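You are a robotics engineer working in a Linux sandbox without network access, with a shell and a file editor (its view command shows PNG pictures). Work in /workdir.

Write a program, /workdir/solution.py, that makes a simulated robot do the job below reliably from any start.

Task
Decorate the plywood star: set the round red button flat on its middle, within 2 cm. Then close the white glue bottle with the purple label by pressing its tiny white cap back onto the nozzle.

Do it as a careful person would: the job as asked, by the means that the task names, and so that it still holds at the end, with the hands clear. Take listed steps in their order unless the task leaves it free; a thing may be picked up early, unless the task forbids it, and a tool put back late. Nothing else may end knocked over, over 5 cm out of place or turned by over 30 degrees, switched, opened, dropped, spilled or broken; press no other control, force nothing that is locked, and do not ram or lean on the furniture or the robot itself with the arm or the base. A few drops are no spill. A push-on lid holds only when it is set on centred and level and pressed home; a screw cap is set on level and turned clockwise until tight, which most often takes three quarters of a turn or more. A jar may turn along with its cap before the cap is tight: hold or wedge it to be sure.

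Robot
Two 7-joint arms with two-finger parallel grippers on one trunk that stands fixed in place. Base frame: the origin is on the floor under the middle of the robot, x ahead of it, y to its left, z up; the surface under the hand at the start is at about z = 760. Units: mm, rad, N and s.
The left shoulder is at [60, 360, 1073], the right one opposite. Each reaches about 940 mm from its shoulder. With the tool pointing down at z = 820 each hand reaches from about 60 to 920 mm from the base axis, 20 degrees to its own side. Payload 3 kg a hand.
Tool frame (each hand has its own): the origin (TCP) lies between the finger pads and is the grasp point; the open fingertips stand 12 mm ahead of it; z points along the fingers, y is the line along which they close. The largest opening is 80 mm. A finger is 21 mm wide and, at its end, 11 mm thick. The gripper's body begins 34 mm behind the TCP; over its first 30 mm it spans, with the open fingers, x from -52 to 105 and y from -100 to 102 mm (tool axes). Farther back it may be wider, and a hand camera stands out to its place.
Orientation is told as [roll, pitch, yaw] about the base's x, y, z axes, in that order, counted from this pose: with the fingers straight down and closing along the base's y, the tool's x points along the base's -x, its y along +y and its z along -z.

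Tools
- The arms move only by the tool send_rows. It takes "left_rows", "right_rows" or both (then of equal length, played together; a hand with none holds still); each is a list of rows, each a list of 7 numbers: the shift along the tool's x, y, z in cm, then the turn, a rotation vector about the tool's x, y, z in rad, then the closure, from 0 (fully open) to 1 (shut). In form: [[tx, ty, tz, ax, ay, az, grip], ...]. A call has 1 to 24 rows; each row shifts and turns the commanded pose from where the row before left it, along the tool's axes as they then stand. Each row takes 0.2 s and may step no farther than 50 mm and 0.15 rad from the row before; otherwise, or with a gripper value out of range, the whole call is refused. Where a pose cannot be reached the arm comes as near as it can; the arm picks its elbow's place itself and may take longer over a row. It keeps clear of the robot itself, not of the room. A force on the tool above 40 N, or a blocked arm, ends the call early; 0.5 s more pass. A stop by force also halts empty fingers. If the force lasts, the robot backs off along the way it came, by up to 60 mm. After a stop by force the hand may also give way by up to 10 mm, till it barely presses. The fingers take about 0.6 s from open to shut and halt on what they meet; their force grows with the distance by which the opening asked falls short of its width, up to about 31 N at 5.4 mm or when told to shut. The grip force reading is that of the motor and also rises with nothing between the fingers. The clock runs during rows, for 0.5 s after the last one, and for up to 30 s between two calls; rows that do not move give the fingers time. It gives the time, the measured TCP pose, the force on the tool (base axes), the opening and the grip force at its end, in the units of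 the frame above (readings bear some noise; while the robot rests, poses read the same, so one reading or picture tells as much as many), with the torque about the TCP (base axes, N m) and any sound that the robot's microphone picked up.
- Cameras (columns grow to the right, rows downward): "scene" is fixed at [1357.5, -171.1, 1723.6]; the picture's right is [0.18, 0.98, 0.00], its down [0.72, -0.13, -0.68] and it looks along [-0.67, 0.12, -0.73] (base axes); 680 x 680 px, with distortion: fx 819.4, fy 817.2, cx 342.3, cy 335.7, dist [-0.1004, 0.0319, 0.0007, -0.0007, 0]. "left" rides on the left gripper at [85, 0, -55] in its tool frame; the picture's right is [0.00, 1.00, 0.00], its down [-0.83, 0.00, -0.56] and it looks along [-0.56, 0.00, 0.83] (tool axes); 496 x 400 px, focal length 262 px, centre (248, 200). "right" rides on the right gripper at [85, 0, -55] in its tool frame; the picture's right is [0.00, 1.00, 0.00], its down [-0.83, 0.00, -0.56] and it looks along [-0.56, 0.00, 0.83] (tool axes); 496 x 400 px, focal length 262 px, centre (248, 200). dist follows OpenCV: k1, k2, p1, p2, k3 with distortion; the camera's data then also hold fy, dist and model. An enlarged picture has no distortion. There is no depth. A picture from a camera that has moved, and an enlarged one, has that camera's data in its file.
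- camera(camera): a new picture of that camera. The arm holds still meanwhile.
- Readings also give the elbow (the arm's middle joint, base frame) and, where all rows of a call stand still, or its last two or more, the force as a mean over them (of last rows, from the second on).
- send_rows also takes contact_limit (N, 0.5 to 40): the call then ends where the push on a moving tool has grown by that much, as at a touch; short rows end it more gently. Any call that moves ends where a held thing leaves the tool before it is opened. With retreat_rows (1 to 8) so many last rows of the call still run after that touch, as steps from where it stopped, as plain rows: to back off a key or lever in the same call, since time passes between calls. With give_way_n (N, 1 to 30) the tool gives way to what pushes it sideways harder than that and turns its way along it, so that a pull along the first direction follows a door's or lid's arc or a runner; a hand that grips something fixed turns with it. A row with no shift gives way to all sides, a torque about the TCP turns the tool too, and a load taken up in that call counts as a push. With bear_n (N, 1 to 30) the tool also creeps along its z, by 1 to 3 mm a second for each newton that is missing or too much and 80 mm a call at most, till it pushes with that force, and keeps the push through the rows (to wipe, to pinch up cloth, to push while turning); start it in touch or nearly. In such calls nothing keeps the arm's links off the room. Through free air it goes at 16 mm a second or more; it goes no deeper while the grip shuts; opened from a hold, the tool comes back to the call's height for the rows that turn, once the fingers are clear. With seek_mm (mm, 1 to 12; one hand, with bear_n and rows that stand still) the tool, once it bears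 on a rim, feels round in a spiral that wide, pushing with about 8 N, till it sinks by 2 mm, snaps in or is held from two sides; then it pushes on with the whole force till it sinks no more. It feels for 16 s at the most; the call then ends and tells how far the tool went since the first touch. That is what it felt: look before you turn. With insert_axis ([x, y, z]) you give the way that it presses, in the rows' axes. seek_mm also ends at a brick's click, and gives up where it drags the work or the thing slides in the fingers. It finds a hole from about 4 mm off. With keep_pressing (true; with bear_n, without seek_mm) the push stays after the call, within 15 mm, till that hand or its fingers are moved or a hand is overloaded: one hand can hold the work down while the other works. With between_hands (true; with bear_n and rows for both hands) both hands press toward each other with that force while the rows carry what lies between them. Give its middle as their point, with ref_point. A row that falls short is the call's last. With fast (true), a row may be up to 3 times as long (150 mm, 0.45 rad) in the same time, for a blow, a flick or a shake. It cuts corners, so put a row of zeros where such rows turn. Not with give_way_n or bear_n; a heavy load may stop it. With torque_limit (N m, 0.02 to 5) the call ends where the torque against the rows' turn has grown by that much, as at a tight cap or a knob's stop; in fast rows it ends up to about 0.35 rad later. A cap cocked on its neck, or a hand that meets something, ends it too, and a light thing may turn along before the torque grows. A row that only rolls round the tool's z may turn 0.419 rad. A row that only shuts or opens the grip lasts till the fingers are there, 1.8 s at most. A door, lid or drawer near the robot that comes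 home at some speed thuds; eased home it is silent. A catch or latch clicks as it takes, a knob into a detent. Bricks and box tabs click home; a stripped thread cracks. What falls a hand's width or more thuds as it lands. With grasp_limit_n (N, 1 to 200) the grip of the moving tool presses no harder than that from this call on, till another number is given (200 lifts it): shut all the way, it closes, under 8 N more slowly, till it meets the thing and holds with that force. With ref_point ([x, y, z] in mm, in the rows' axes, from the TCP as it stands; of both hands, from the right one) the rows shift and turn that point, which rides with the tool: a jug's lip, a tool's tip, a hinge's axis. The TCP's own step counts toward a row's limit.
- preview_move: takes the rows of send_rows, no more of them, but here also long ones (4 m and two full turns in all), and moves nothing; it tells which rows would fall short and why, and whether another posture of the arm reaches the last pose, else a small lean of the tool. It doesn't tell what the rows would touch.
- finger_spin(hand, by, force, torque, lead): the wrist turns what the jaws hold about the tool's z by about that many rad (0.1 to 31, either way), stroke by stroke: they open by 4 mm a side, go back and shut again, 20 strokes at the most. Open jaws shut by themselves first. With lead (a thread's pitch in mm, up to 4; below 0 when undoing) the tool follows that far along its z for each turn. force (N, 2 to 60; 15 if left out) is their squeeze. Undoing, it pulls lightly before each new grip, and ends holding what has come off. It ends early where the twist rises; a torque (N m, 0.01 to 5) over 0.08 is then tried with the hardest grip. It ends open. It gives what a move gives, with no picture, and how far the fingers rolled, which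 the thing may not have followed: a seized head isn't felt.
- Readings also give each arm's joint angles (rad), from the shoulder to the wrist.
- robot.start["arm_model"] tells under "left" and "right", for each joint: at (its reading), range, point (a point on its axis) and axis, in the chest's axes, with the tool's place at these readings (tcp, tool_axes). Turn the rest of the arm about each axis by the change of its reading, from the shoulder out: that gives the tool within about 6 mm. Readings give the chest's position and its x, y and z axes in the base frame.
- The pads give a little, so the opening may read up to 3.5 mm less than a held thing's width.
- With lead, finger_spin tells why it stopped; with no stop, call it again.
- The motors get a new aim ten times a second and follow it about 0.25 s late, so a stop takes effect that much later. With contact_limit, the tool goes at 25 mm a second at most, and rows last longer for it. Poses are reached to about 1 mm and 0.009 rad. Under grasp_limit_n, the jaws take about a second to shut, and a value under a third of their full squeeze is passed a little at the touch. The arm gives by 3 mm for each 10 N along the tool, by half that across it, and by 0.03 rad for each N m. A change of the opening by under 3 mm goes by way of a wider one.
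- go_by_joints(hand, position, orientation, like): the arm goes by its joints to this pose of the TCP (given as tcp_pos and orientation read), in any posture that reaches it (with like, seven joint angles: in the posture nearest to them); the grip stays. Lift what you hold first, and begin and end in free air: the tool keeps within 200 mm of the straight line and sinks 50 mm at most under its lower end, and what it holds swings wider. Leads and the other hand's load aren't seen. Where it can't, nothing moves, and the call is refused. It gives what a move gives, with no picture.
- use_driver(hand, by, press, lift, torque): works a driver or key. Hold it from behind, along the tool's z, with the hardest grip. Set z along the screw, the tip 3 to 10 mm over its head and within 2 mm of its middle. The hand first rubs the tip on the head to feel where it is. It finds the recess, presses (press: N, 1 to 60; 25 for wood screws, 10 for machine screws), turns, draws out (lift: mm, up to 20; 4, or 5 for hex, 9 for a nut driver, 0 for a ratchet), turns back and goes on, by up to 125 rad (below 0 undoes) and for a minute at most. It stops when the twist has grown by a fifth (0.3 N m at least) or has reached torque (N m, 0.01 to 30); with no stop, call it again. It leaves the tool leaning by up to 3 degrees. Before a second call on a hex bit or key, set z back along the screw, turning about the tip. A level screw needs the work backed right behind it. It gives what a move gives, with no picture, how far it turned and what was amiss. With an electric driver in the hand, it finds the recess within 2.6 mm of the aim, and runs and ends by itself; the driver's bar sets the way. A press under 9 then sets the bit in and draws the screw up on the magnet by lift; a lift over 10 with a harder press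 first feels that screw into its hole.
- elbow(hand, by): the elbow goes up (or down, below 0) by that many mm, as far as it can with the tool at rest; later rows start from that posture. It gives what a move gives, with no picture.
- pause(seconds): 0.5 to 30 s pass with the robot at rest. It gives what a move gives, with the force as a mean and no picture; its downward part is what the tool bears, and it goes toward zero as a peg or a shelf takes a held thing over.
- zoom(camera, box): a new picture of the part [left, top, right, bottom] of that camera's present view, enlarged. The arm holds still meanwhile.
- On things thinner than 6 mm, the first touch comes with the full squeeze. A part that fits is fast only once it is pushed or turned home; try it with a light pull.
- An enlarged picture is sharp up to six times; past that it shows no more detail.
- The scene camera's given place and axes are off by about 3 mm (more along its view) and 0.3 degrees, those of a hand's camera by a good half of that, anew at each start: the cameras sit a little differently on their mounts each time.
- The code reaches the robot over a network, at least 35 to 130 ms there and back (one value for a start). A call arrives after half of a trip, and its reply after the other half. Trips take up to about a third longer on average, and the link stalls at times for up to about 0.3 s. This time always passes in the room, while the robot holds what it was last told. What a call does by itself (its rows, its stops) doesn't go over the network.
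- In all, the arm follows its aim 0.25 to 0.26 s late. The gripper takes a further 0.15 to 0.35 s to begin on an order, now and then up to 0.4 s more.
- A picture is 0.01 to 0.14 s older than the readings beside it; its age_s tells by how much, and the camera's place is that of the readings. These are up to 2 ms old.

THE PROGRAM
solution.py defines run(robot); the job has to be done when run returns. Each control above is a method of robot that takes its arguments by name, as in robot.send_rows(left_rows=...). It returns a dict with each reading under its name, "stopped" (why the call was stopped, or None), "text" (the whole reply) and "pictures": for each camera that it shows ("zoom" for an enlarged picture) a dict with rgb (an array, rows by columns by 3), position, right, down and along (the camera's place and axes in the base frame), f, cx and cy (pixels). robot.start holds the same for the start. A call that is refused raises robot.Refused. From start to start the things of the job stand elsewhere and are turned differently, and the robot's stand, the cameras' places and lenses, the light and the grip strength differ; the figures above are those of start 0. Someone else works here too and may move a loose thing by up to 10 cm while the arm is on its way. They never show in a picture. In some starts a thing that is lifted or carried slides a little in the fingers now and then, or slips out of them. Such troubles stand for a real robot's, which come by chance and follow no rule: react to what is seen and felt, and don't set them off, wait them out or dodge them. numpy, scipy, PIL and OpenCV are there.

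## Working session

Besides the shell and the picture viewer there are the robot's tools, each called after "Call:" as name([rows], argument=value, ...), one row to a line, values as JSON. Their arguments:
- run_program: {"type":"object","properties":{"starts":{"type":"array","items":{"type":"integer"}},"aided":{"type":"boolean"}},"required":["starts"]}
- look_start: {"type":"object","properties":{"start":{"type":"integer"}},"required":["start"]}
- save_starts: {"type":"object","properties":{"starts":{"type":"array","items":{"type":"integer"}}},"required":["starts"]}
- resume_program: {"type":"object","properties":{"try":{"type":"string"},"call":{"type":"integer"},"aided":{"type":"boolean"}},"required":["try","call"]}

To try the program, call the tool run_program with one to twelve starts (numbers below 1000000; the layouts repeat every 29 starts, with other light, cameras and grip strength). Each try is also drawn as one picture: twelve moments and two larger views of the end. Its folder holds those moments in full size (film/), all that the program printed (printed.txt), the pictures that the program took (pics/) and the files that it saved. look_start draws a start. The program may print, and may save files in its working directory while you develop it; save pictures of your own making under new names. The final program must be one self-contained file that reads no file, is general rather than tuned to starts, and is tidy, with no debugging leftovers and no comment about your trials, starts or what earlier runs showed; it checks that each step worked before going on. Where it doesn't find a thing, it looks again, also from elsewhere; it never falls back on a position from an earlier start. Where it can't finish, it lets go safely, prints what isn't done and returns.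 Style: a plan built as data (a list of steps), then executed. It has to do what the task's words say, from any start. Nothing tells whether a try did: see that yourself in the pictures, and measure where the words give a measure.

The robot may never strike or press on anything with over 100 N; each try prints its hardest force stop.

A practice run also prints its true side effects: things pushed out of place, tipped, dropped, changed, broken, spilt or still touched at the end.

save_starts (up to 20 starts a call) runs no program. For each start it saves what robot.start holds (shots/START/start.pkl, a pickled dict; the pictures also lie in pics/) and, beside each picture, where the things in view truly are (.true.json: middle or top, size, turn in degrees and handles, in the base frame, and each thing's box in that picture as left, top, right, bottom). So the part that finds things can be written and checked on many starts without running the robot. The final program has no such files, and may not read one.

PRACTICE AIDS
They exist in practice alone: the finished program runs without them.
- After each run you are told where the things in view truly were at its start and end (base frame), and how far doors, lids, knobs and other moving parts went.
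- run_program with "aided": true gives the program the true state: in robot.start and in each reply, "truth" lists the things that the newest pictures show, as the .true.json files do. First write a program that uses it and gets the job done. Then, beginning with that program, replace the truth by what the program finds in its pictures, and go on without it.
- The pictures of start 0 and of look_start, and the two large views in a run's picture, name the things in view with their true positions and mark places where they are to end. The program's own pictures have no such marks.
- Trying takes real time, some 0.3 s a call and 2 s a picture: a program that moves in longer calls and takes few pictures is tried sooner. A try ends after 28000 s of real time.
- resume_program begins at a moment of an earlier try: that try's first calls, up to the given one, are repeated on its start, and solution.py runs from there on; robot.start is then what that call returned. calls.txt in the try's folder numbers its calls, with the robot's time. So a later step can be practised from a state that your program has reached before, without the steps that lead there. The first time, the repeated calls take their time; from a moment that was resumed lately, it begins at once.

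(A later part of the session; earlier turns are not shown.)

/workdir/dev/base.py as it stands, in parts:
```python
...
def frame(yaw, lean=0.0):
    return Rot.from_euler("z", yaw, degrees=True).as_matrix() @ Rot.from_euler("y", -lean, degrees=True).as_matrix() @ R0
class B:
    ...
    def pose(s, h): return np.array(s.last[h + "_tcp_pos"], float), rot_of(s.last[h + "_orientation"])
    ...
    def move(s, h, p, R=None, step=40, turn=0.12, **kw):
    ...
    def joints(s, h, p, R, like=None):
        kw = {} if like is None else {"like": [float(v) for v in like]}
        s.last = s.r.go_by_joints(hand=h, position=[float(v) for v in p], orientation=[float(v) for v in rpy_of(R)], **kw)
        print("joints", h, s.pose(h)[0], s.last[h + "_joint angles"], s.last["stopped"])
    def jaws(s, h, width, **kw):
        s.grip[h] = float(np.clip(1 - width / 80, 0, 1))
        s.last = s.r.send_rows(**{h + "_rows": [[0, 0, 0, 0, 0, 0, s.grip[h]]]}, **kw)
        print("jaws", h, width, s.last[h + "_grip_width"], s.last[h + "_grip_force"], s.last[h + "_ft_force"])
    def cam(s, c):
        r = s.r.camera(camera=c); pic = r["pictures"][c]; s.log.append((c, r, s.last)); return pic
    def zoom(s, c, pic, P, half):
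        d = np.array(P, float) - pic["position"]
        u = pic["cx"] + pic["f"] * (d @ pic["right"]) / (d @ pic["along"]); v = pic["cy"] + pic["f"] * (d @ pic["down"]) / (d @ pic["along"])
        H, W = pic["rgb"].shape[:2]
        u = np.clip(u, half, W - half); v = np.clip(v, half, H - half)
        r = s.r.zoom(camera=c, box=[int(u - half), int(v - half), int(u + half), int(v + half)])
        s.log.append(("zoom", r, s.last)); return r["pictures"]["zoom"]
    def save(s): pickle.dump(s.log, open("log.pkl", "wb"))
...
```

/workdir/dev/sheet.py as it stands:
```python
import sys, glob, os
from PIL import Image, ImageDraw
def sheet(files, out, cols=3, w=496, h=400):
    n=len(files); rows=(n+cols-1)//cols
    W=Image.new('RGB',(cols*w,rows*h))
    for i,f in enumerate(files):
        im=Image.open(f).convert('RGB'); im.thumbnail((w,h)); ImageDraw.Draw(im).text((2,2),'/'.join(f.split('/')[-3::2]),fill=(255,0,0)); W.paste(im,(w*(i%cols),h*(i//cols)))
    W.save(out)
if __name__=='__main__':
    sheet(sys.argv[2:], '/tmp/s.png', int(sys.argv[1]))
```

View /tmp/s.png

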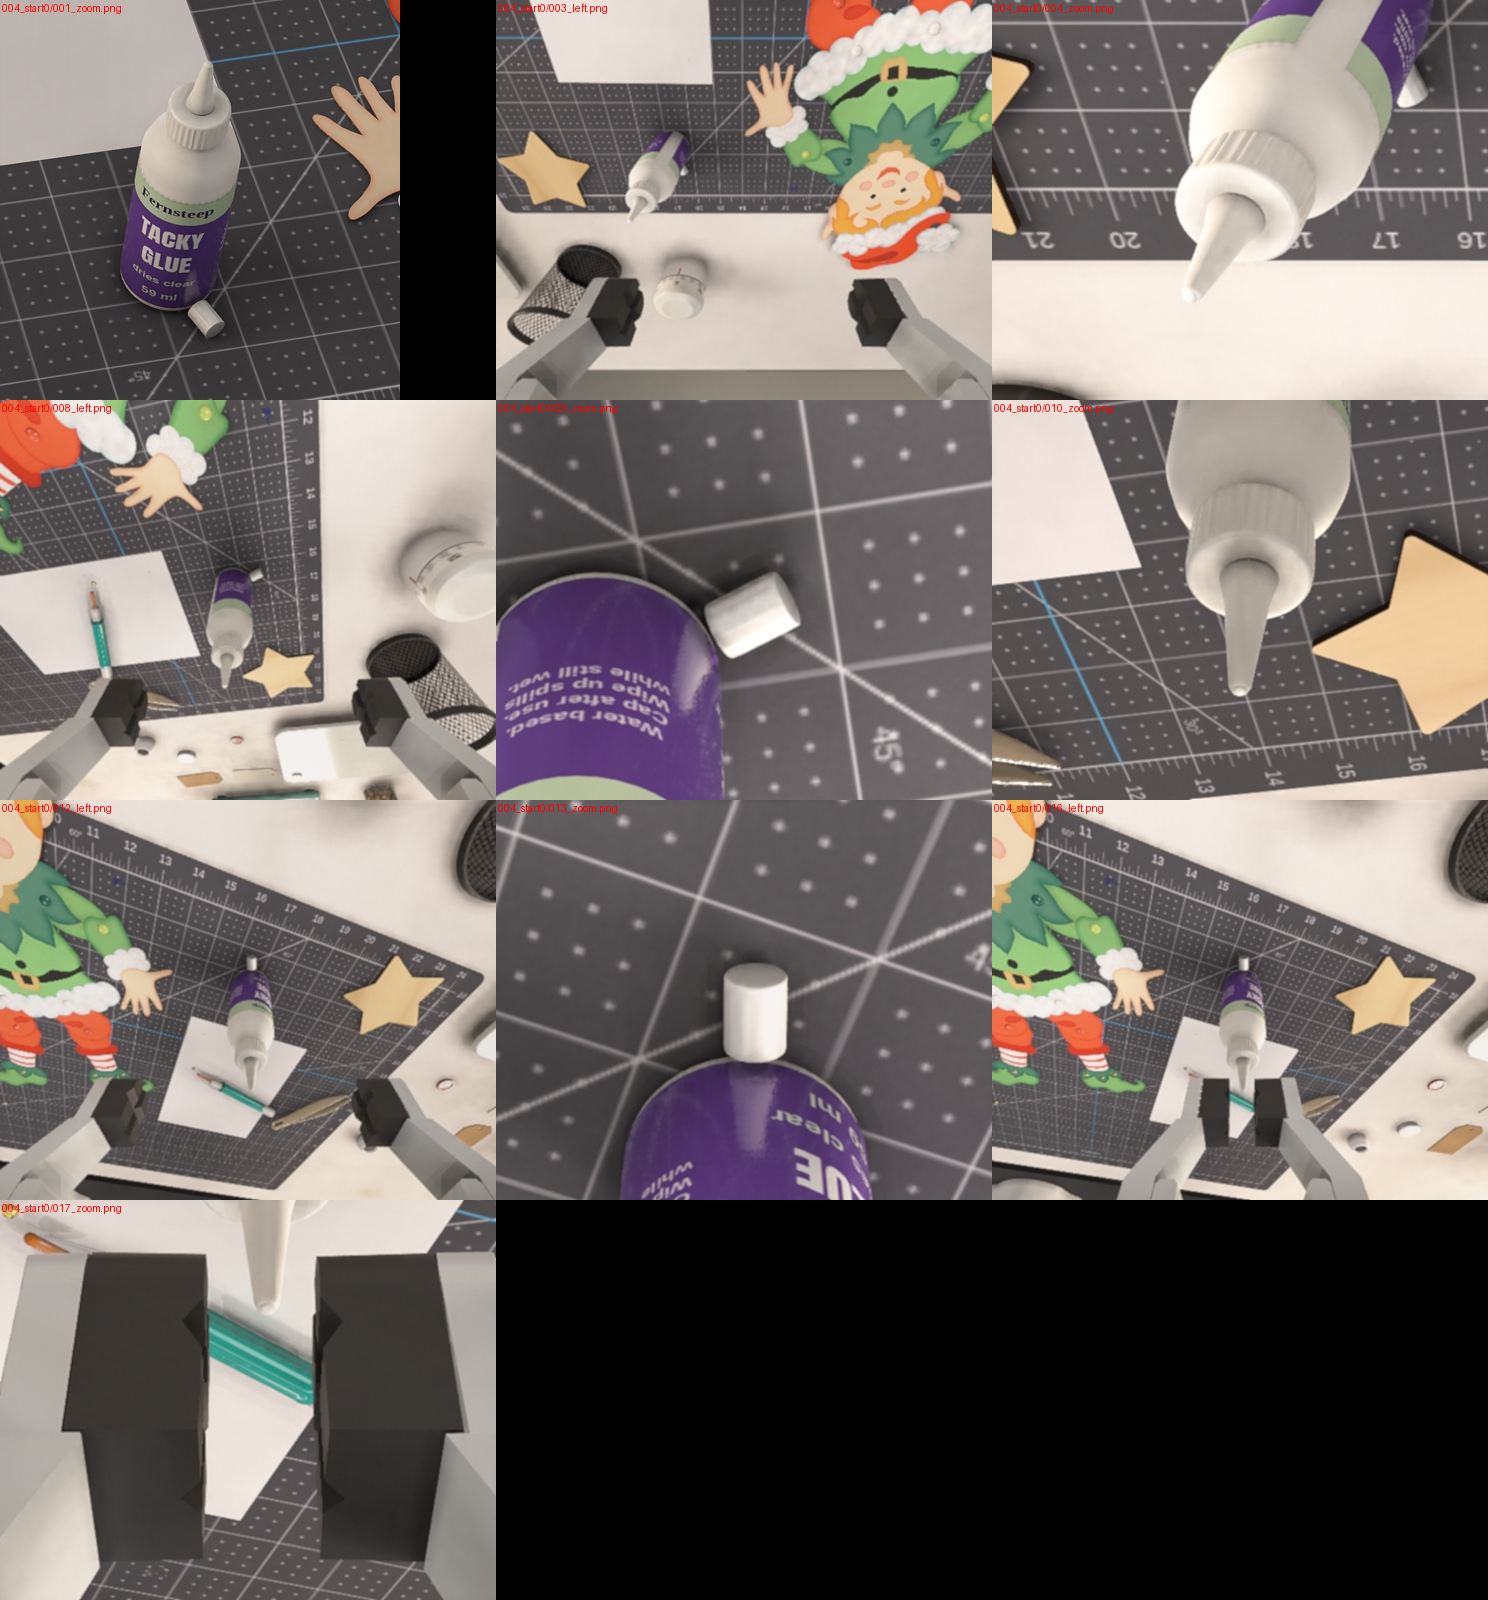

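View /workdir/runs/004_start0/pics/001_zoom.png

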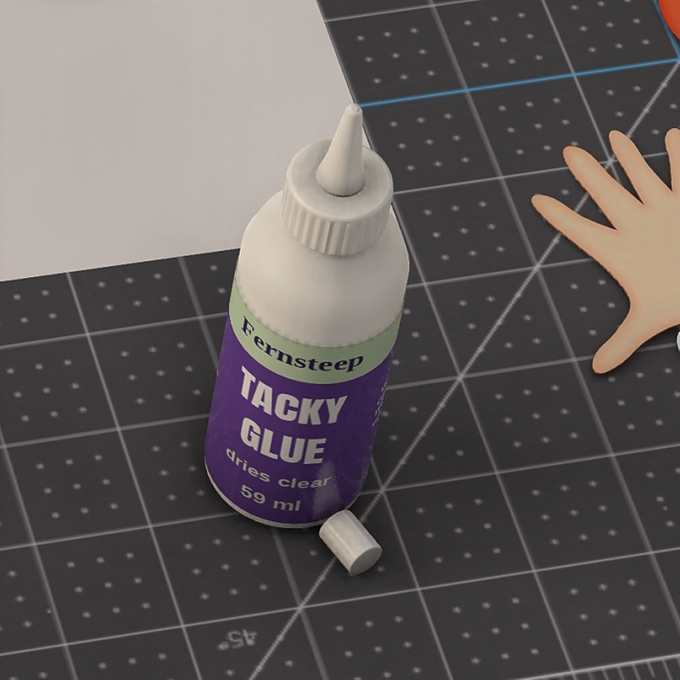

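```bash
cd /workdir && cat > dev/kin.py <<'EOF'
import numpy as np, pickle
from scipy.spatial.transform import Rotation as Rot
from scipy.optimize import least_squares
import sys; sys.path.insert(0,'/workdir/dev')
from base import *
st=pickle.load(open('/workdir/shots/0/start.pkl','rb'))
def fk(h,q):
    m=st['arm_model'][h]; R=np.eye(3); t=np.zeros(3); pts=[]
    for i in range(7):
        a=np.array(m['axis'][i]); a=a/np.linalg.norm(a); p=np.array(m['point'][i])
        pts.append(R@p+t+[0,0,1073])
        Q=Rot.from_rotvec(a*(q[i]-m['at'][i])).as_matrix()
        t=t+R@(p-Q@p); R=R@Q
    return R@np.array(m['tcp'])+t+[0,0,1073], R@np.array(m['tool_axes']).T, np.array(pts)
def ik(h,p,R,q0=None,margin=0.05):
    m=st['arm_model'][h]; rg=np.array(m['range']); q0=np.array(m['at'] if q0 is None else q0)
    def f(q):
        a,A,_=fk(h,q); return np.r_[a-p,200*Rot.from_matrix(A@R.T).as_rotvec(),0.3*(q-q0)]
    r=least_squares(f,np.clip(q0,rg[:,0]+margin+.01,rg[:,1]-margin-.01),bounds=(rg[:,0]+margin,rg[:,1]-margin))
    return r.x, np.linalg.norm(r.fun[:6])
def side(az,up=0):
    z=np.array([np.cos(np.radians(az))*np.cos(np.radians(up)),np.sin(np.radians(az))*np.cos(np.radians(up)),np.sin(np.radians(up))])
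    y=np.cross(z,[0,0,1]); y/=np.linalg.norm(y); return np.column_stack([np.cross(y,z),y,z])
if __name__=='__main__':
    np.set_printoptions(precision=2,suppress=True,linewidth=150)
    print(fk('left',[0.178, 0.452, 0.073, 1.737, -0.038, 0.958, 0.267])[0])
    for P in [(692,136),(742,136),(792,136),(792,86),(820,86),(860,100)]:
        q,e=ik('left',np.array([*P,775]),frame(-160),[0.2,.5,0,1.5,0,1,-2.4]); print(P,q,round(e,1))
    for P in [(610,110),(660,110),(719,129),(769,79)]:
      for az in [-30,-45,-60,-75,-90,-110]:
        best=[]
        for q0 in ([0.2,.5,0,1.5,1,0.5,-2.4],[0.2,.5,0,1.5,-1,0.5,-2.4],[0.2,.5,0,1.5,1,0.5,1],[0.2,.5,0,1.5,-1,0.5,1]):
            q,e=ik('left',np.array([*P,885]),side(az),q0)
            if e<1: best.append(q)
        print(P,az,best[:1], best and fk('left',best[0])[2][[3,4,6]].round().tolist())
EOF
python3 dev/kin.py
python3 - <<'EOF'
import pickle,numpy as np,cv2
L=pickle.load(open('/workdir/runs/004_start0/log.pkl','rb'))
pic=L[0][1]['pictures']['zoom']
def proj(pic,P):
    d=np.array(P,float)-pic['position']; return np.stack([pic['cx']+pic['f']*(d@pic['right'])/(d@pic['along']),pic['cy']+pic['f']*(d@pic['down'])/(d@pic['along'])],-1)
for z in (762,800,850,884): print(z,proj(pic,[719,129,z]))
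EOF
```

```text
[700.73 201.59 959.15]
(692, 136) [ 0.3   0.79  0.05  1.69 -0.05  0.66 -2.42] 0.0
(742, 136) [ 0.28  0.92  0.04  1.44 -0.05  0.78 -2.45] 0.0
(792, 136) [ 0.28  1.1   0.03  1.1  -0.04  0.94 -2.48] 0.0
(792, 86) [ 0.34  1.19  0.03  0.94 -0.03  1.01 -2.42] 0.0
(820, 86) [ 0.34  1.44  0.01  0.47 -0.01  1.21 -2.45] 4.5
(860, 100) [ 0.31  1.45  0.01  0.47 -0.01  1.13 -2.48] 28.7
(610, 110) -30 [array([ 1.72,  1.2 , -1.11,  2.38, -2.81,  1.19,  0.93])] [[86.0, 45.0, 1154.0], [395.0, 152.0, 937.0], [523.0, 160.0, 885.0]]
(610, 110) -45 [array([0.11, 0.49, 0.16, 2.36, 2.58, 1.27, 0.09])] [[278.0, 323.0, 1314.0], [458.0, 251.0, 973.0], [539.0, 181.0, 885.0]]
(610, 110) -60 [array([-0.9 ,  1.63,  0.98,  2.07, -1.47, -0.53, -3.56])] [[307.0, 563.0, 1007.0], [476.0, 271.0, 805.0], [560.0, 197.0, 885.0]]
(610, 110) -75 [array([-0.14,  0.61,  0.27,  2.14,  1.84,  1.3 ,  0.34])] [[308.0, 372.0, 1286.0], [528.0, 302.0, 968.0], [584.0, 207.0, 885.0]]
(610, 110) -90 [array([-0.2 ,  0.71,  0.31,  1.99,  1.52,  1.38,  0.47])] [[325.0, 387.0, 1262.0], [570.0, 317.0, 963.0], [610.0, 210.0, 885.0]]
(610, 110) -110 [array([-0.19,  0.86,  0.31,  1.72,  1.17,  1.57,  0.63])] [[350.0, 391.0, 1220.0], [632.0, 322.0, 956.0], [644.0, 204.0, 885.0]]
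(660, 110) -30 [array([ 1.66,  1.37, -1.15,  2.23, -2.81,  1.13,  1.06])] [[108.0, 38.0, 1103.0], [442.0, 147.0, 928.0], [573.0, 160.0, 885.0]]
(660, 110) -45 [array([0.08, 0.57, 0.17, 2.19, 2.54, 1.2 , 0.14])] [[296.0, 326.0, 1296.0], [505.0, 248.0, 972.0], [589.0, 181.0, 885.0]]
(660, 110) -60 [array([-0.79,  1.65,  1.01,  1.79, -1.73, -0.53, -3.19])] [[328.0, 533.0, 1005.0], [553.0, 287.0, 797.0], [610.0, 197.0, 885.0]]
(660, 110) -75 [array([-0.16,  0.71,  0.31,  1.97,  1.79,  1.25,  0.41])] [[326.0, 378.0, 1262.0], [572.0, 301.0, 966.0], [634.0, 207.0, 885.0]]
(660, 110) -90 [array([-0.21,  0.81,  0.33,  1.8 ,  1.47,  1.35,  0.56])] [[342.0, 392.0, 1234.0], [613.0, 317.0, 959.0], [660.0, 210.0, 885.0]]
(660, 110) -110 [array([-0.18,  0.98,  0.32,  1.49,  1.14,  1.6 ,  0.74])] [[366.0, 389.0, 1183.0], [675.0, 325.0, 950.0], [694.0, 204.0, 885.0]]
(719, 129) -30 [array([0.03, 0.64, 0.25, 2.06, 2.81, 1.09, 0.  ])] [[313.0, 333.0, 1278.0], [540.0, 233.0, 973.0], [632.0, 179.0, 885.0]]
(719, 129) -45 [array([0.03, 0.67, 0.18, 2.  , 2.45, 1.12, 0.21])] [[318.0, 338.0, 1272.0], [560.0, 263.0, 971.0], [648.0, 200.0, 885.0]]
(719, 129) -60 [array([-0.12,  0.73,  0.27,  1.9 ,  2.06,  1.14,  0.36])] [[332.0, 369.0, 1254.0], [589.0, 293.0, 968.0], [669.0, 216.0, 885.0]]
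(719, 129) -75 [array([-0.2 ,  0.83,  0.33,  1.76,  1.69,  1.21,  0.52])] [[345.0, 391.0, 1229.0], [623.0, 318.0, 961.0], [693.0, 226.0, 885.0]]
(719, 129) -90 [array([-0.22,  0.95,  0.34,  1.56,  1.39,  1.37,  0.69])] [[360.0, 399.0, 1195.0], [663.0, 336.0, 953.0], [719.0, 229.0, 885.0]]
(719, 129) -110 [array([-0.17,  1.17,  0.31,  1.14,  1.1 ,  1.68,  0.88])] [[381.0, 388.0, 1125.0], [726.0, 347.0, 941.0], [753.0, 223.0, 885.0]]
(769, 79) -30 [array([-0.05,  0.82,  0.43,  1.79,  2.81,  0.93, -0.12])] [[343.0, 341.0, 1234.0], [595.0, 191.0, 972.0], [682.0, 129.0, 885.0]]
(769, 79) -45 [array([0.09, 0.8 , 0.21, 1.75, 2.48, 0.99, 0.23])] [[340.0, 318.0, 1236.0], [609.0, 211.0, 971.0], [698.0, 150.0, 885.0]]
(769, 79) -60 [array([-0.06,  0.87,  0.33,  1.66,  2.05,  1.01,  0.41])] [[353.0, 351.0, 1216.0], [635.0, 241.0, 966.0], [719.0, 166.0, 885.0]]
(769, 79) -75 [array([-0.14,  0.98,  0.39,  1.51,  1.66,  1.1 ,  0.62])] [[366.0, 370.0, 1187.0], [666.0, 266.0, 957.0], [743.0, 176.0, 885.0]]
(769, 79) -90 [array([-0.13,  1.11,  0.38,  1.28,  1.36,  1.3 ,  0.81])] [[378.0, 371.0, 1146.0], [705.0, 286.0, 946.0], [769.0, 179.0, 885.0]]
(769, 79) -110 [] []
762 [290.39159896 466.17364354]
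800 [310.85086796 359.29345515]
850 [339.34119316 210.45864957]
884 [359.81815994 103.48600717]
```

```bash
cd /workdir && cat >> dev/base.py <<'EOF'
def side(az,up=0):
    z=np.array([np.cos(np.radians(az))*np.cos(np.radians(up)),np.sin(np.radians(az))*np.cos(np.radians(up)),np.sin(np.radians(up))])
    y=np.cross(z,[0,0,1]); y/=np.linalg.norm(y); return np.column_stack([np.cross(y,z),y,z])
def tr(r, names=("glue bottle","glue cap","button")):
    for t in r.get("truth", []):
        if t["name"] in names: print("   truth", t["name"], t["centre"], t["yaw"], t["tilt"], t["foot_top_z"])
EOF
cat dev/base.py > solution.py; cat >> solution.py <<'EOF'
def run(robot):
    b = B(robot); h = "left"
    bot = np.array([719, 129, 762.]); cap = np.array([742, 136.5, 766.5])
    R = frame(-160)
    b.move(h, [719, 129, 930], R)
    b.jaws(h, 45)
    b.move(h, [719, 129, 900], R)
    b.move(h, [719, 129, 863], R, step=15)
    b.move(h, [719, 129, 863], R)
    pic = b.cam(h); b.zoom(h, pic, [719, 129, 863], 50)
    b.jaws(h, 0, grasp_limit_n=15)
    pic = b.cam(h); b.zoom(h, pic, [719, 129, 863], 50)
    p, _ = b.pose(h)
    b.move(h, p + [0, 0, 4], R, step=2)
    print(b.r.pause(seconds=0.5)["text"])
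    new = bot + 72 * np.array([-0.94, -0.34, 0])
    b.move(h, [new[0], new[1], p[2] + 4], R, step=15)
    r = b.move(h, [new[0], new[1], p[2] - 3], R, step=1, contact_limit=2)
    b.jaws(h, 45)
    b.move(h, [new[0], new[1], 920], R, step=20)
    pic = b.cam(h); tr(b.log[-1][1])
    b.move(h, [cap[0], cap[1], 920], R)
    b.jaws(h, 22)
    b.move(h, [cap[0], cap[1], 800], R)
    pic = b.cam(h); b.zoom(h, pic, cap, 40); tr(b.log[-1][1])
    b.move(h, [cap[0], cap[1], 780], R, step=10)
    b.move(h, [cap[0], cap[1], 780], R, step=10)
    r = b.move(h, [cap[0], cap[1], 771], R, step=1, contact_limit=3); print(r["text"])
    p, _ = b.pose(h)
    b.move(h, p + [0, 0, 0.7], R)
    pic = b.cam(h); b.zoom(h, pic, cap, 40); tr(b.log[-1][1])
    b.jaws(h, 0, grasp_limit_n=200)
    pic = b.cam(h); b.zoom(h, pic, cap, 40); tr(b.log[-1][1])
    b.move(h, [cap[0], cap[1], 950], R, step=25)
    p, _ = b.pose(h)
    pic = b.cam(h); b.zoom(h, pic, p - [0, 0, 8], 40); tr(b.log[-1][1])
    S = side(-75)
    b.joints(h, np.array([new[0], new[1], 930]) - 50 * S[:, 2], S, like=[-0.16, 0.71, 0.31, 1.97, 1.79, 1.25, 0.41])
    b.move(h, np.array([new[0], new[1], 900]) - 8 * S[:, 2], S)
    p, _ = b.pose(h)
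    pic = b.cam(h); b.zoom(h, pic, p + 8 * S[:, 2] - [0, 0, 10], 45); tr(b.log[-1][1])
    sc = b.cam("scene"); b.zoom("scene", sc, [new[0], new[1], 880], 50)
    b.save()
EOF
```

```text
(no output)
```

Call:
run_program(starts=[0], aided=true)

```text
start 0: the program ran to its end; ended at 44 s after 40 calls; force stops 0; side effects: glue bottle/cap is still touched; picture: runs/005_start0/film.png
truly, at the start (base frame, mm): button middle [665.0, -157.0, 762.0], turned 100.0 degrees; plywood star middle [750.0, -4.0, 763.0], turned 14.0 degrees; glue bottle middle [719.0, 129.0, 823.0], turned 60.0 degrees; elf right lower leg middle [561.0, 254.0, 763.0], turned to 0.0 degrees (shut 0.0, open 45.0); cutting mat middle [550.0, 250.0, 761.0], turned -90.0 degrees; elf right thigh middle [616.0, 279.0, 763.0], turned to 0.0 degrees (shut 0.0, open 40.0); white card middle [559.0, 106.0, 762.0]; pick-up tool middle [562.0, 90.0, 768.0], turned -20.0 degrees; elf left lower leg middle [530.0, 349.0, 763.0], turned to -0.0 degrees (shut 0.0, open -45.0); elf left thigh middle [595.0, 351.0, 763.0], turned to -0.0 degrees (shut 0.0, open -40.0); elf right forearm middle [698.0, 242.0, 763.0], turned to 0.0 degrees (shut 0.0, open 80.0); pick-up tool cap middle [544.0, 40.0, 768.0], turned -20.0 degrees; elf right upper arm middle [731.0, 287.0, 763.0], turned to 0.0 degrees (shut 0.0, open 60.0); glue cap middle [742.0, 136.0, 766.0], turned -70.0 degrees; tweezers middle [558.0, -14.0, 767.0], turned -35.0 degrees; elf left forearm middle [654.0, 436.0, 763.0], turned to -0.0 degrees (shut 0.0, open -80.0)
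truly, at the end (base frame, mm): button middle [665.0, -157.0, 762.0], turned 100.0 degrees; plywood star middle [750.0, -4.0, 763.0], turned 14.0 degrees; glue bottle middle [654.0, 105.0, 823.0], turned 60.0 degrees; glue cap middle [652.0, 102.0, 899.0], turned -153.0 degrees; stud middle [584.0, 152.0, 763.0], turned -80.0 degrees; pick-up tool middle [562.0, 91.0, 768.0], turned -20.0 degrees; white card middle [559.0, 106.0, 762.0]; pick-up tool cap middle [544.0, 40.0, 768.0], turned -20.0 degrees; elf right forearm middle [698.0, 242.0, 763.0], turned to 0.0 degrees (shut 0.0, open 80.0); tweezers middle [558.0, -14.0, 767.0], turned -35.0 degrees; tweezers leaf middle [558.0, -23.0, 767.0], turned to -0.0 degrees (shut 0.0, open 5.0); elf right thigh middle [616.0, 279.0, 763.0], turned to 0.0 degrees (shut 0.0, open 40.0); cutting mat middle [550.0, 250.0, 761.0], turned -90.0 degrees; elf right upper arm middle [731.0, 287.0, 763.0], turned to 0.0 degrees (shut 0.0, open 60.0); dial middle [905.0, 120.0, 808.0], turned to 0.0 degrees (shut 0.0, open 355.0); elf left thigh middle [595.0, 351.0, 763.0], turned to -0.0 degrees (shut 0.0, open -40.0)
truly, parts that move: elf right lower leg turns from 0 (shut) to 45 (open) degrees: 0 at the start, 0 to 0 on the way, 0 at the end; elf right thigh turns from 0 (shut) to 40 (open) degrees: 0 at the start, 0 to 0 on the way, 0 at the end; elf left lower leg turns from 0 (shut) to -45 (open) degrees: -0 at the start, -0 to -0 on the way, -0 at the end; elf left thigh turns from 0 (shut) to -40 (open) degrees: -0 at the start, -0 to -0 on the way, -0 at the end; elf right forearm turns from 0 (shut) to 80 (open) degrees: 0 at the start, 0 to 0 on the way, 0 at the end; elf right upper arm turns from 0 (shut) to 60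 (open) degrees: 0 at the start, 0 to 0 on the way, 0 at the end; elf left forearm turns from 0 (shut) to -80 (open) degrees: -0 at the start, -0 to -0 on the way, -0 at the end; dial turns from 0 (shut) to 355 (open) degrees: 0 at the start, 0 to 0 on the way, 0 at the end
force on the tool changed by as much as was asked; the commanded pose now lies on the row's line, as far along as the tool got [-0.1, 0.2, 0.5] []
clock: 29.9
left_tcp_pos: [742.0, 137.1, 774.0]
left_orientation: [0.001, 0.0, -2.797]
left_ft_force: [-0.1, 0.2, 0.5]
left_ft_torque: [0.0, 0.01, -0.02]
left_grip_width: 22.1
left_grip_force: 0.0
left_joint angles: [0.072, 0.956, 0.307, 1.433, -0.347, 0.806, -2.299]
left_elbow: [360.9, 313.4, 1189.7]
right_tcp_pos: [569.3, -240.0, 1116.3]
right_orientation: [0.0, 0.0, 0.0]
right_ft_force: [0.2, 0.2, -1.0]
right_ft_torque: [0.01, -0.02, 0.0]
right_grip_width: 79.7
right_grip_force: 0.0
right_joint angles: [0.145, -0.105, 0.084, 2.072, 0.009, 1.173, 0.225]
right_elbow: [106.9, -343.2, 1395.6]
left joints allow a turn about the tool's z of: [1.571, -4.887]
chest position: [-0.1, 0.1, 1073.0]
chest axes: [[1.0, 0.0, 0.0], [0.0, 1.0, 0.0], [0.0, 0.0, 1.0]]
stopped in row 10 (left hand): the force on the tool changed by as much as was asked; the commanded pose now lies on the row's line, as far along as the tool got
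move left [742.  137.1 774.7] -> [ 0.8  0.  -0.1] [-0.11 -0.04  0.2 ] None [0.3, 0.0, -0.6] []
   truth button [665.0, -157.0, 762.0] 100.0 0 [760.0, 764.0]
   truth glue bottle [654.0, 105.0, 823.0] 60.0 0 [762.0, 884.0]
   truth glue cap [742.0, 136.0, 766.0] -70.0 90 [762.0, 771.0]
jaws left 0 8.1 31.0 [0.2, -0.8, -0.3]
   truth button [665.0, -157.0, 762.0] 100.0 0 [760.0, 764.0]
   truth glue bottle [654.0, 105.0, 823.0] 60.0 0 [762.0, 884.0]
   truth glue cap [742.0, 137.0, 770.0] -70.0 90 [764.0, 776.0]
move left [742.  136.5 950. ] -> [-1.2  0.5 -0.3] [-0.04  0.11  0.2 ] None [-0.6, -0.5, -0.5] []
   truth button [665.0, -157.0, 762.0] 100.0 0 [760.0, 764.0]
   truth glue bottle [654.0, 105.0, 823.0] 60.0 0 [762.0, 884.0]
   truth glue cap [740.0, 137.0, 940.0] -71.0 93 [934.0, 945.0]
solution.py:96: UserWarning: Gimbal lock detected. Setting third angle to zero since it is not possible to uniquely determine all angles.
  b.joints(h, np.array([new[0], new[1], 930]) - 50 * S[:, 2], S, like=[-0.16, 0.71, 0.31, 1.97, 1.79, 1.25, 0.41])
joints left [638.1 153.1 930.3] [-0.244, 0.545, 0.302, 2.114, 1.745, 1.304, 0.459] None
move left [649.2 112.2 900. ] -> [-0.6  0.6  0.4] [0.01 0.   0.08] None [-0.1, 0.3, 0.4] []
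   truth button [665.0, -157.0, 762.0] 100.0 0 [760.0, 764.0]
   truth glue bottle [654.0, 105.0, 823.0] 60.0 0 [762.0, 884.0]
   truth glue cap [652.0, 102.0, 899.0] -153.0 1 [893.0, 905.0]
```

```bash
cd /workdir; grep -v '^right_\|^chest' runs/005_start0/printed.txt | head -50; python3 dev/sheet.py 4 $(ls runs/005_start0/pics/*.png | grep -v 000_ | tail -n +2)
```

```text
move left [719. 129. 930.] -> [ 1.  -0.2 -1.9] [ 0.07  0.15 -0.2 ] None [-0.1, -0.1, -1.0] []
jaws left 45 44.8 0.1 [-0.2, -0.4, 0.4]
move left [719. 129. 900.] -> [-0.4  0.   2.5] [ 0.    0.   -0.08] None [0.6, -0.3, -1.0] []
move left [719. 129. 863.] -> [0.5 0.  0.6] [ 0.04 -0.11  0.32] None [0.0, -0.1, 0.2] []
move left [719. 129. 863.] -> [-1.1  0.2 -0.9] [ 0.   0.  -0.2] None [-0.5, 0.0, 0.8] []
jaws left 0 20.1 14.4 [0.3, 0.3, 0.2]
move left [717.9 129.  866.5] -> [-0.9  0.2 -1.3] [ 0.   0.  -0.2] None [0.2, 0.4, -1.5] []
clock: 14.5
left_tcp_pos: [717.1, 129.1, 865.3]
left_orientation: [0.0, 0.0, -2.796]
left_ft_force: [0.9, 0.0, -0.2]
left_mean force: [0.0, 0.19, -0.65]
left_ft_torque: [0.02, -0.02, 0.01]
left_grip_width: 20.1
left_grip_force: 15.2
left_joint angles: [0.056, 0.726, 0.339, 1.592, -0.291, 0.874, -2.292]
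left_elbow: [325.8, 317.8, 1261.3]
move left [651.3 104.5 866.5] -> [ 0.5 -1.   0. ] [0.1  0.22 0.32] None [0.5, 0.3, -1.1] []
move left [651.3 104.5 859.5] -> [1.6 0.1 3.4] [-0.07 -0.15  0.32] stopped in row 7 (left hand): the force on the tool changed by as much as was asked; the commanded pose now lies on the row's line, as far along as the tool got [0.6, -0.2, 0.3] []
jaws left 45 45.1 0.0 [0.1, -0.8, 0.2]
move left [651.3 104.5 920. ] -> [ 0.7 -1.   0.5] [-0.07 -0.15 -0.2 ] None [-0.7, -0.1, 0.0] []
   truth button [665.0, -157.0, 762.0] 100.0 0 [760.0, 764.0]
   truth glue bottle [654.0, 105.0, 823.0] 60.0 0 [762.0, 884.0]
   truth glue cap [742.0, 136.0, 766.0] -70.0 90 [762.0, 771.0]
move left [742.  136.5 920. ] -> [-2.8  2.1 -1.2] [ 0.01  0.31 -0.2 ] None [0.0, -0.4, -0.2] []
jaws left 22 22.1 0.0 [-0.4, -0.3, -0.6]
move left [742.  136.5 800. ] -> [ 1.8 -2.   2.5] [-0.11 -0.04  0.2 ] None [1.2, 1.0, 0.3] []
   truth button [665.0, -157.0, 762.0] 100.0 0 [760.0, 764.0]
   truth glue bottle [654.0, 105.0, 823.0] 60.0 0 [762.0, 884.0]
   truth glue cap [742.0, 136.0, 766.0] -70.0 90 [762.0, 771.0]
move left [742.  136.5 780. ] -> [-0.3 -0.4 -0.9] [-0.11 -0.04  0.2 ] None [-0.2, 0.5, -0.3] []
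move left [742.  136.5 780. ] -> [-0.1 -0.3  0.1] [-0.05 -0.02 -0.26] None [-0.2, 0.1, 0.1] []
move left [742.  136.5 771. ] -> [0.  0.6 3. ] [-0.05 -0.02 -0.26] stopped in row 10 (left hand): the force on the tool changed by as much as was asked; the commanded pose now lies on the row's line, as far along as the tool got [-0.1, 0.2, 0.5] []
clock: 29.9
left_tcp_pos: [742.0, 137.1, 774.0]
left_orientation: [0.001, 0.0, -2.797]
left_ft_force: [-0.1, 0.2, 0.5]
left_ft_torque: [0.0, 0.01, -0.02]
left_grip_width: 22.1
left_grip_force: 0.0
left_joint angles: [0.072, 0.956, 0.307, 1.433, -0.347, 0.806, -2.299]
left_elbow: [360.9, 313.4, 1189.7]
left joints allow a turn about the tool's z of: [1.571, -4.887]
stopped in row 10 (left hand): the force on the tool changed by as much as was asked; the commanded pose now lies on the row's line, as far along as the tool got
move left [742.  137.1 774.7] -> [ 0.8  0.  -0.1] [-0.11 -0.04  0.2 ] None [0.3, 0.0, -0.6] []
   truth button [665.0, -157.0, 762.0] 100.0 0 [760.0, 764.0]
   truth glue bottle [654.0, 105.0, 823.0] 60.0 0 [762.0, 884.0]
   truth glue cap [742.0, 136.0, 766.0] -70.0 90 [762.0, 771.0]
jaws left 0 8.1 31.0 [0.2, -0.8, -0.3]
   truth button [665.0, -157.0, 762.0] 100.0 0 [760.0, 764.0]
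```

View /tmp/s.png

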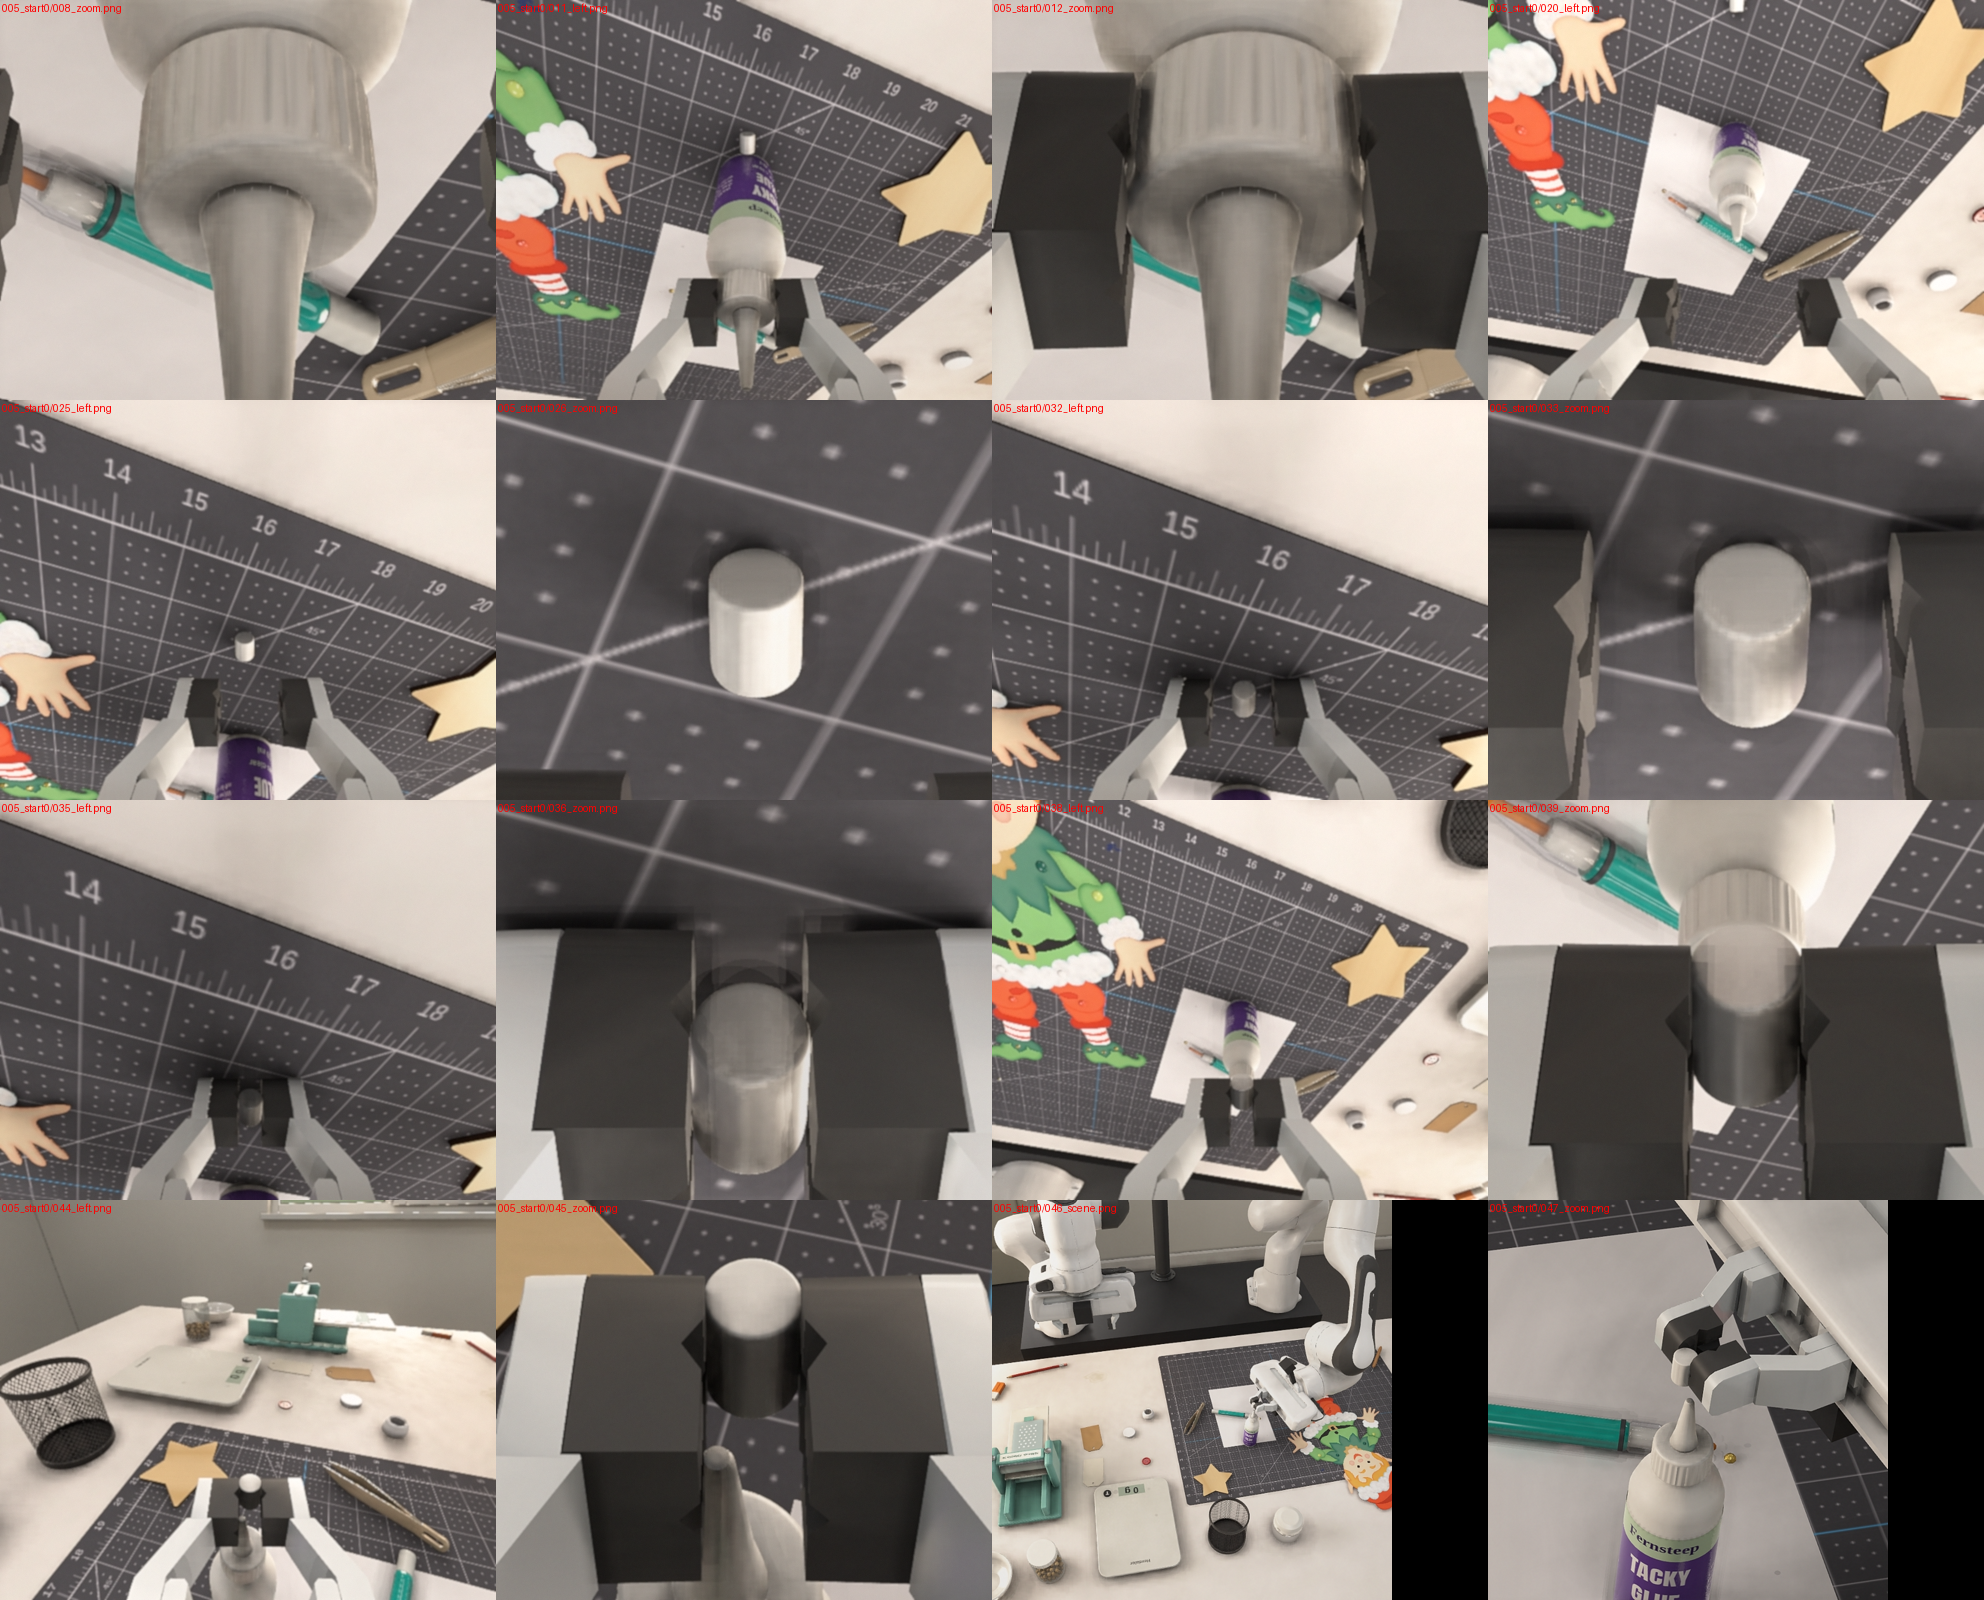

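```bash
cd /workdir && cat dev/base.py > solution.py; cat >> solution.py <<'EOF'
def run(robot):
    b = B(robot); h = "left"; b.grip[h] = 1.0
    b.last = robot.pause(seconds=0.5)
    p0, R = b.pose(h)
    def step(d, n=0):
        b.last = robot.send_rows(left_rows=[[*[float(v) for v in R.T @ np.array(d) / 10], 0, 0, 0, 1.0]] + [[0, 0, 0, 0, 0, 0, 1.0]] * n)
        p, Q = b.pose(h)
        return (p - p0).round(1), np.degrees(Rot.from_matrix(Q @ R.T).as_rotvec()).round(2), b.last["left_joint angles"]
    c = np.zeros(3)
    for d in [[0, 0, 0]] * 2 + [[0, 0, 10], [0,0,0], [0,0,0]] + [[.3, 0, 0]] * 6 + [[-.3, 0, 0]] * 8 + [[0, .3, 0]] * 6 + [[0, -.3, 0]] * 8 + [[0, 0, -1]] * 5 + [[0,0,0]]*2 + [[20,0,0],[0,0,0],[-20,0,0],[0,0,0],[0,20,0],[0,0,0],[0,-20,0],[0,0,0]]:
        c += d
        print(c.round(1), *step(d))
    b.last = robot.pause(seconds=2); print((b.pose(h)[0]-p0).round(1))
EOF
```

```text
(no output)
```

Call:
resume_program(try="005_start0", call=40)

```text
start 0: the program ran to its end; ended at 82 s after 50 calls; force stops 0; side effects: none; picture: runs/006_start0/film.png
truly, at the start (base frame, mm): button middle [665.0, -157.0, 762.0], turned 100.0 degrees; plywood star middle [750.0, -4.0, 763.0], turned 14.0 degrees; glue bottle middle [719.0, 129.0, 823.0], turned 60.0 degrees; elf right lower leg middle [561.0, 254.0, 763.0], turned to 0.0 degrees (shut 0.0, open 45.0); cutting mat middle [550.0, 250.0, 761.0], turned -90.0 degrees; elf right thigh middle [616.0, 279.0, 763.0], turned to 0.0 degrees (shut 0.0, open 40.0); white card middle [559.0, 106.0, 762.0]; pick-up tool middle [562.0, 90.0, 768.0], turned -20.0 degrees; elf left lower leg middle [530.0, 349.0, 763.0], turned to -0.0 degrees (shut 0.0, open -45.0);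 elf left thigh middle [595.0, 351.0, 763.0], turned to -0.0 degrees (shut 0.0, open -40.0); elf right forearm middle [698.0, 242.0, 763.0], turned to 0.0 degrees (shut 0.0, open 80.0); pick-up tool cap middle [544.0, 40.0, 768.0], turned -20.0 degrees; elf right upper arm middle [731.0, 287.0, 763.0], turned to 0.0 degrees (shut 0.0, open 60.0); glue cap middle [742.0, 136.0, 766.0], turned -70.0 degrees; tweezers middle [558.0, -14.0, 767.0], turned -35.0 degrees; elf left forearm middle [654.0, 436.0, 763.0], turned to -0.0 degrees (shut 0.0, open -80.0)
truly, at the end (base frame, mm): button middle [665.0, -157.0, 762.0], turned 100.0 degrees; plywood star middle [750.0, -4.0, 763.0], turned 14.0 degrees; glue bottle middle [654.0, 104.0, 823.0], turned 60.0 degrees; glue cap middle [652.0, 56.0, 767.0], turned 133.0 degrees; elf right forearm middle [698.0, 242.0, 763.0], turned to 0.0 degrees (shut 0.0, open 80.0); pick-up tool middle [562.0, 91.0, 768.0], turned -20.0 degrees; white card middle [559.0, 106.0, 762.0]; dial middle [905.0, 120.0, 808.0], turned to 0.0 degrees (shut 0.0, open 355.0); elf right upper arm middle [731.0, 287.0, 763.0], turned to 0.0 degrees (shut 0.0, open 60.0); elf right thigh middle [616.0, 279.0, 763.0], turned to 0.0 degrees (shut 0.0, open 40.0); kitchen timer middle [905.0, 120.0, 777.0], turned -90.0 degrees; pick-up tool cap middle [544.0, 40.0, 768.0], turned -20.0 degrees; elf right lower leg middle [561.0, 254.0, 763.0], turned to 0.0 degrees (shut 0.0, open 45.0); pen pot middle [895.0, -10.0, 809.0], turned -90.0 degrees; cutting mat middle [550.0, 250.0, 761.0], turned -90.0 degrees; tweezers middle [558.0, -14.0, 767.0], turned -35.0 degrees
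truly, parts that move: elf right lower leg turns from 0 (shut) to 45 (open) degrees: 0 at the start, 0 to 0 on the way, 0 at the end; elf right thigh turns from 0 (shut) to 40 (open) degrees: 0 at the start, 0 to 0 on the way, 0 at the end; elf left lower leg turns from 0 (shut) to -45 (open) degrees: -0 at the start, -0 to -0 on the way, -0 at the end; elf left thigh turns from 0 (shut) to -40 (open) degrees: -0 at the start, -0 to -0 on the way, -0 at the end; elf right forearm turns from 0 (shut) to 80 (open) degrees: 0 at the start, 0 to 0 on the way, 0 at the end; elf right upper arm turns from 0 (shut) to 60 (open) degrees: 0 at the start, 0 to 0 on the way, 0 at the end; elf left forearm turns from 0 (shut) to -80 (open) degrees: -0 at the start, -0 to -0 on the way, -0 at the end; dial turns from 0 (shut) to 355 (open) degrees: 0 at the start, 0 to 0 on the way, 0 at the end
 0.] [0.017, 0.635, 0.394, 1.604, -0.281, 0.96, -2.29]
[-0.6  1.5 10. ] [-0.9  1.4 10.1] [0. 0. 0.] [0.016, 0.635, 0.394, 1.606, -0.281, 0.96, -2.292]
[-0.6  1.8 10. ] [-1.   1.3 10.2] [0. 0. 0.] [0.016, 0.635, 0.394, 1.606, -0.281, 0.96, -2.292]
[-0.6  1.5 10. ] [-1.1  1.7  9.1] [0. 0. 0.] [0.016, 0.637, 0.394, 1.606, -0.283, 0.958, -2.29]
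[-0.6  1.2 10. ] [-0.9  1.6 10.2] [0. 0. 0.] [0.016, 0.635, 0.394, 1.606, -0.281, 0.96, -2.292]
[-0.6  0.9 10. ] [-0.1  1.4 10.1] [0. 0. 0.] [0.016, 0.637, 0.394, 1.6, -0.283, 0.962, -2.292]
[-0.6  0.6 10. ] [-0.1  1.4 10.1] [0. 0. 0.] [0.016, 0.637, 0.394, 1.6, -0.283, 0.962, -2.292]
[-0.6  0.3 10. ] [ 0.   0.3 10.3] [0. 0. 0.] [0.017, 0.639, 0.394, 1.6, -0.283, 0.962, -2.29]
[-0.6 -0.  10. ] [-0.1  0.4  9.2] [0. 0. 0.] [0.017, 0.641, 0.394, 1.6, -0.283, 0.96, -2.29]
[-0.6 -0.3 10. ] [-0.4 -0.5  9.1] [0. 0. 0.] [0.019, 0.641, 0.394, 1.6, -0.283, 0.96, -2.288]
[-0.6 -0.6 10. ] [-0.7 -1.3  9.1] [0. 0. 0.] [0.021, 0.641, 0.394, 1.599, -0.283, 0.96, -2.286]
[-0.6 -0.6  9. ] [-0.7 -1.5  8. ] [0. 0. 0.] [0.021, 0.642, 0.394, 1.599, -0.284, 0.958, -2.286]
[-0.6 -0.6  8. ] [-0.2 -0.6  7. ] [0. 0. 0.] [0.019, 0.642, 0.393, 1.6, -0.284, 0.956, -2.288]
[-0.6 -0.6  7. ] [-0.6 -1.6  7.1] [0. 0. 0.] [0.021, 0.644, 0.393, 1.6, -0.284, 0.956, -2.286]
[-0.6 -0.6  6. ] [-0.5 -1.5  5.7] [0. 0. 0.] [0.021, 0.646, 0.393, 1.6, -0.286, 0.955, -2.285]
[-0.6 -0.6  5. ] [-0.2 -1.4  4.6] [0. 0. 0.] [0.021, 0.648, 0.393, 1.6, -0.286, 0.953, -2.285]
[-0.6 -0.6  5. ] [-0.2 -1.4  4.6] [0. 0. 0.] [0.021, 0.648, 0.393, 1.6, -0.286, 0.953, -2.285]
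[-0.6 -0.6  5. ] [-0.2 -1.4  4.6] [0. 0. 0.] [0.021, 0.648, 0.393, 1.6, -0.286, 0.953, -2.285]
[19.4 -0.6  5. ] [20.7 -1.2  6.7] [-0.    0.   -0.11] [0.035, 0.709, 0.384, 1.489, -0.291, 1.002, -2.302]
[19.4 -0.6  5. ] [20.8 -0.8  6.2] [0. 0. 0.] [0.035, 0.707, 0.384, 1.492, -0.293, 1.0, -2.3]
[-0.6 -0.6  5. ] [-0.8 -0.7  4.4] [ 0.04 -0.11 -0.  ] [0.019, 0.644, 0.394, 1.606, -0.288, 0.949, -2.283]
[-0.6 -0.6  5. ] [-0.9 -0.9  4.6] [0. 0. 0.] [0.019, 0.646, 0.394, 1.604, -0.288, 0.951, -2.285]
[-0.6 19.4  5. ] [-1.1 18.6  6.3] [-0.11 -0.04 -0.11] [-0.014, 0.623, 0.396, 1.639, -0.281, 0.937, -2.314]
[-0.6 19.4  5. ] [-1.  19.   6.3] [0. 0. 0.] [-0.014, 0.623, 0.394, 1.637, -0.281, 0.941, -2.313]
[-0.6 -0.6  5. ] [ 0.5 -1.   5.1] [ 0.11  0.04 -0.  ] [0.019, 0.649, 0.394, 1.595, -0.288, 0.958, -2.285]
[-0.6 -0.6  5. ] [ 0.6 -0.7  5.3] [0. 0. 0.] [0.017, 0.649, 0.394, 1.595, -0.288, 0.956, -2.285]
[ 0.6 -0.7  5.3]
```

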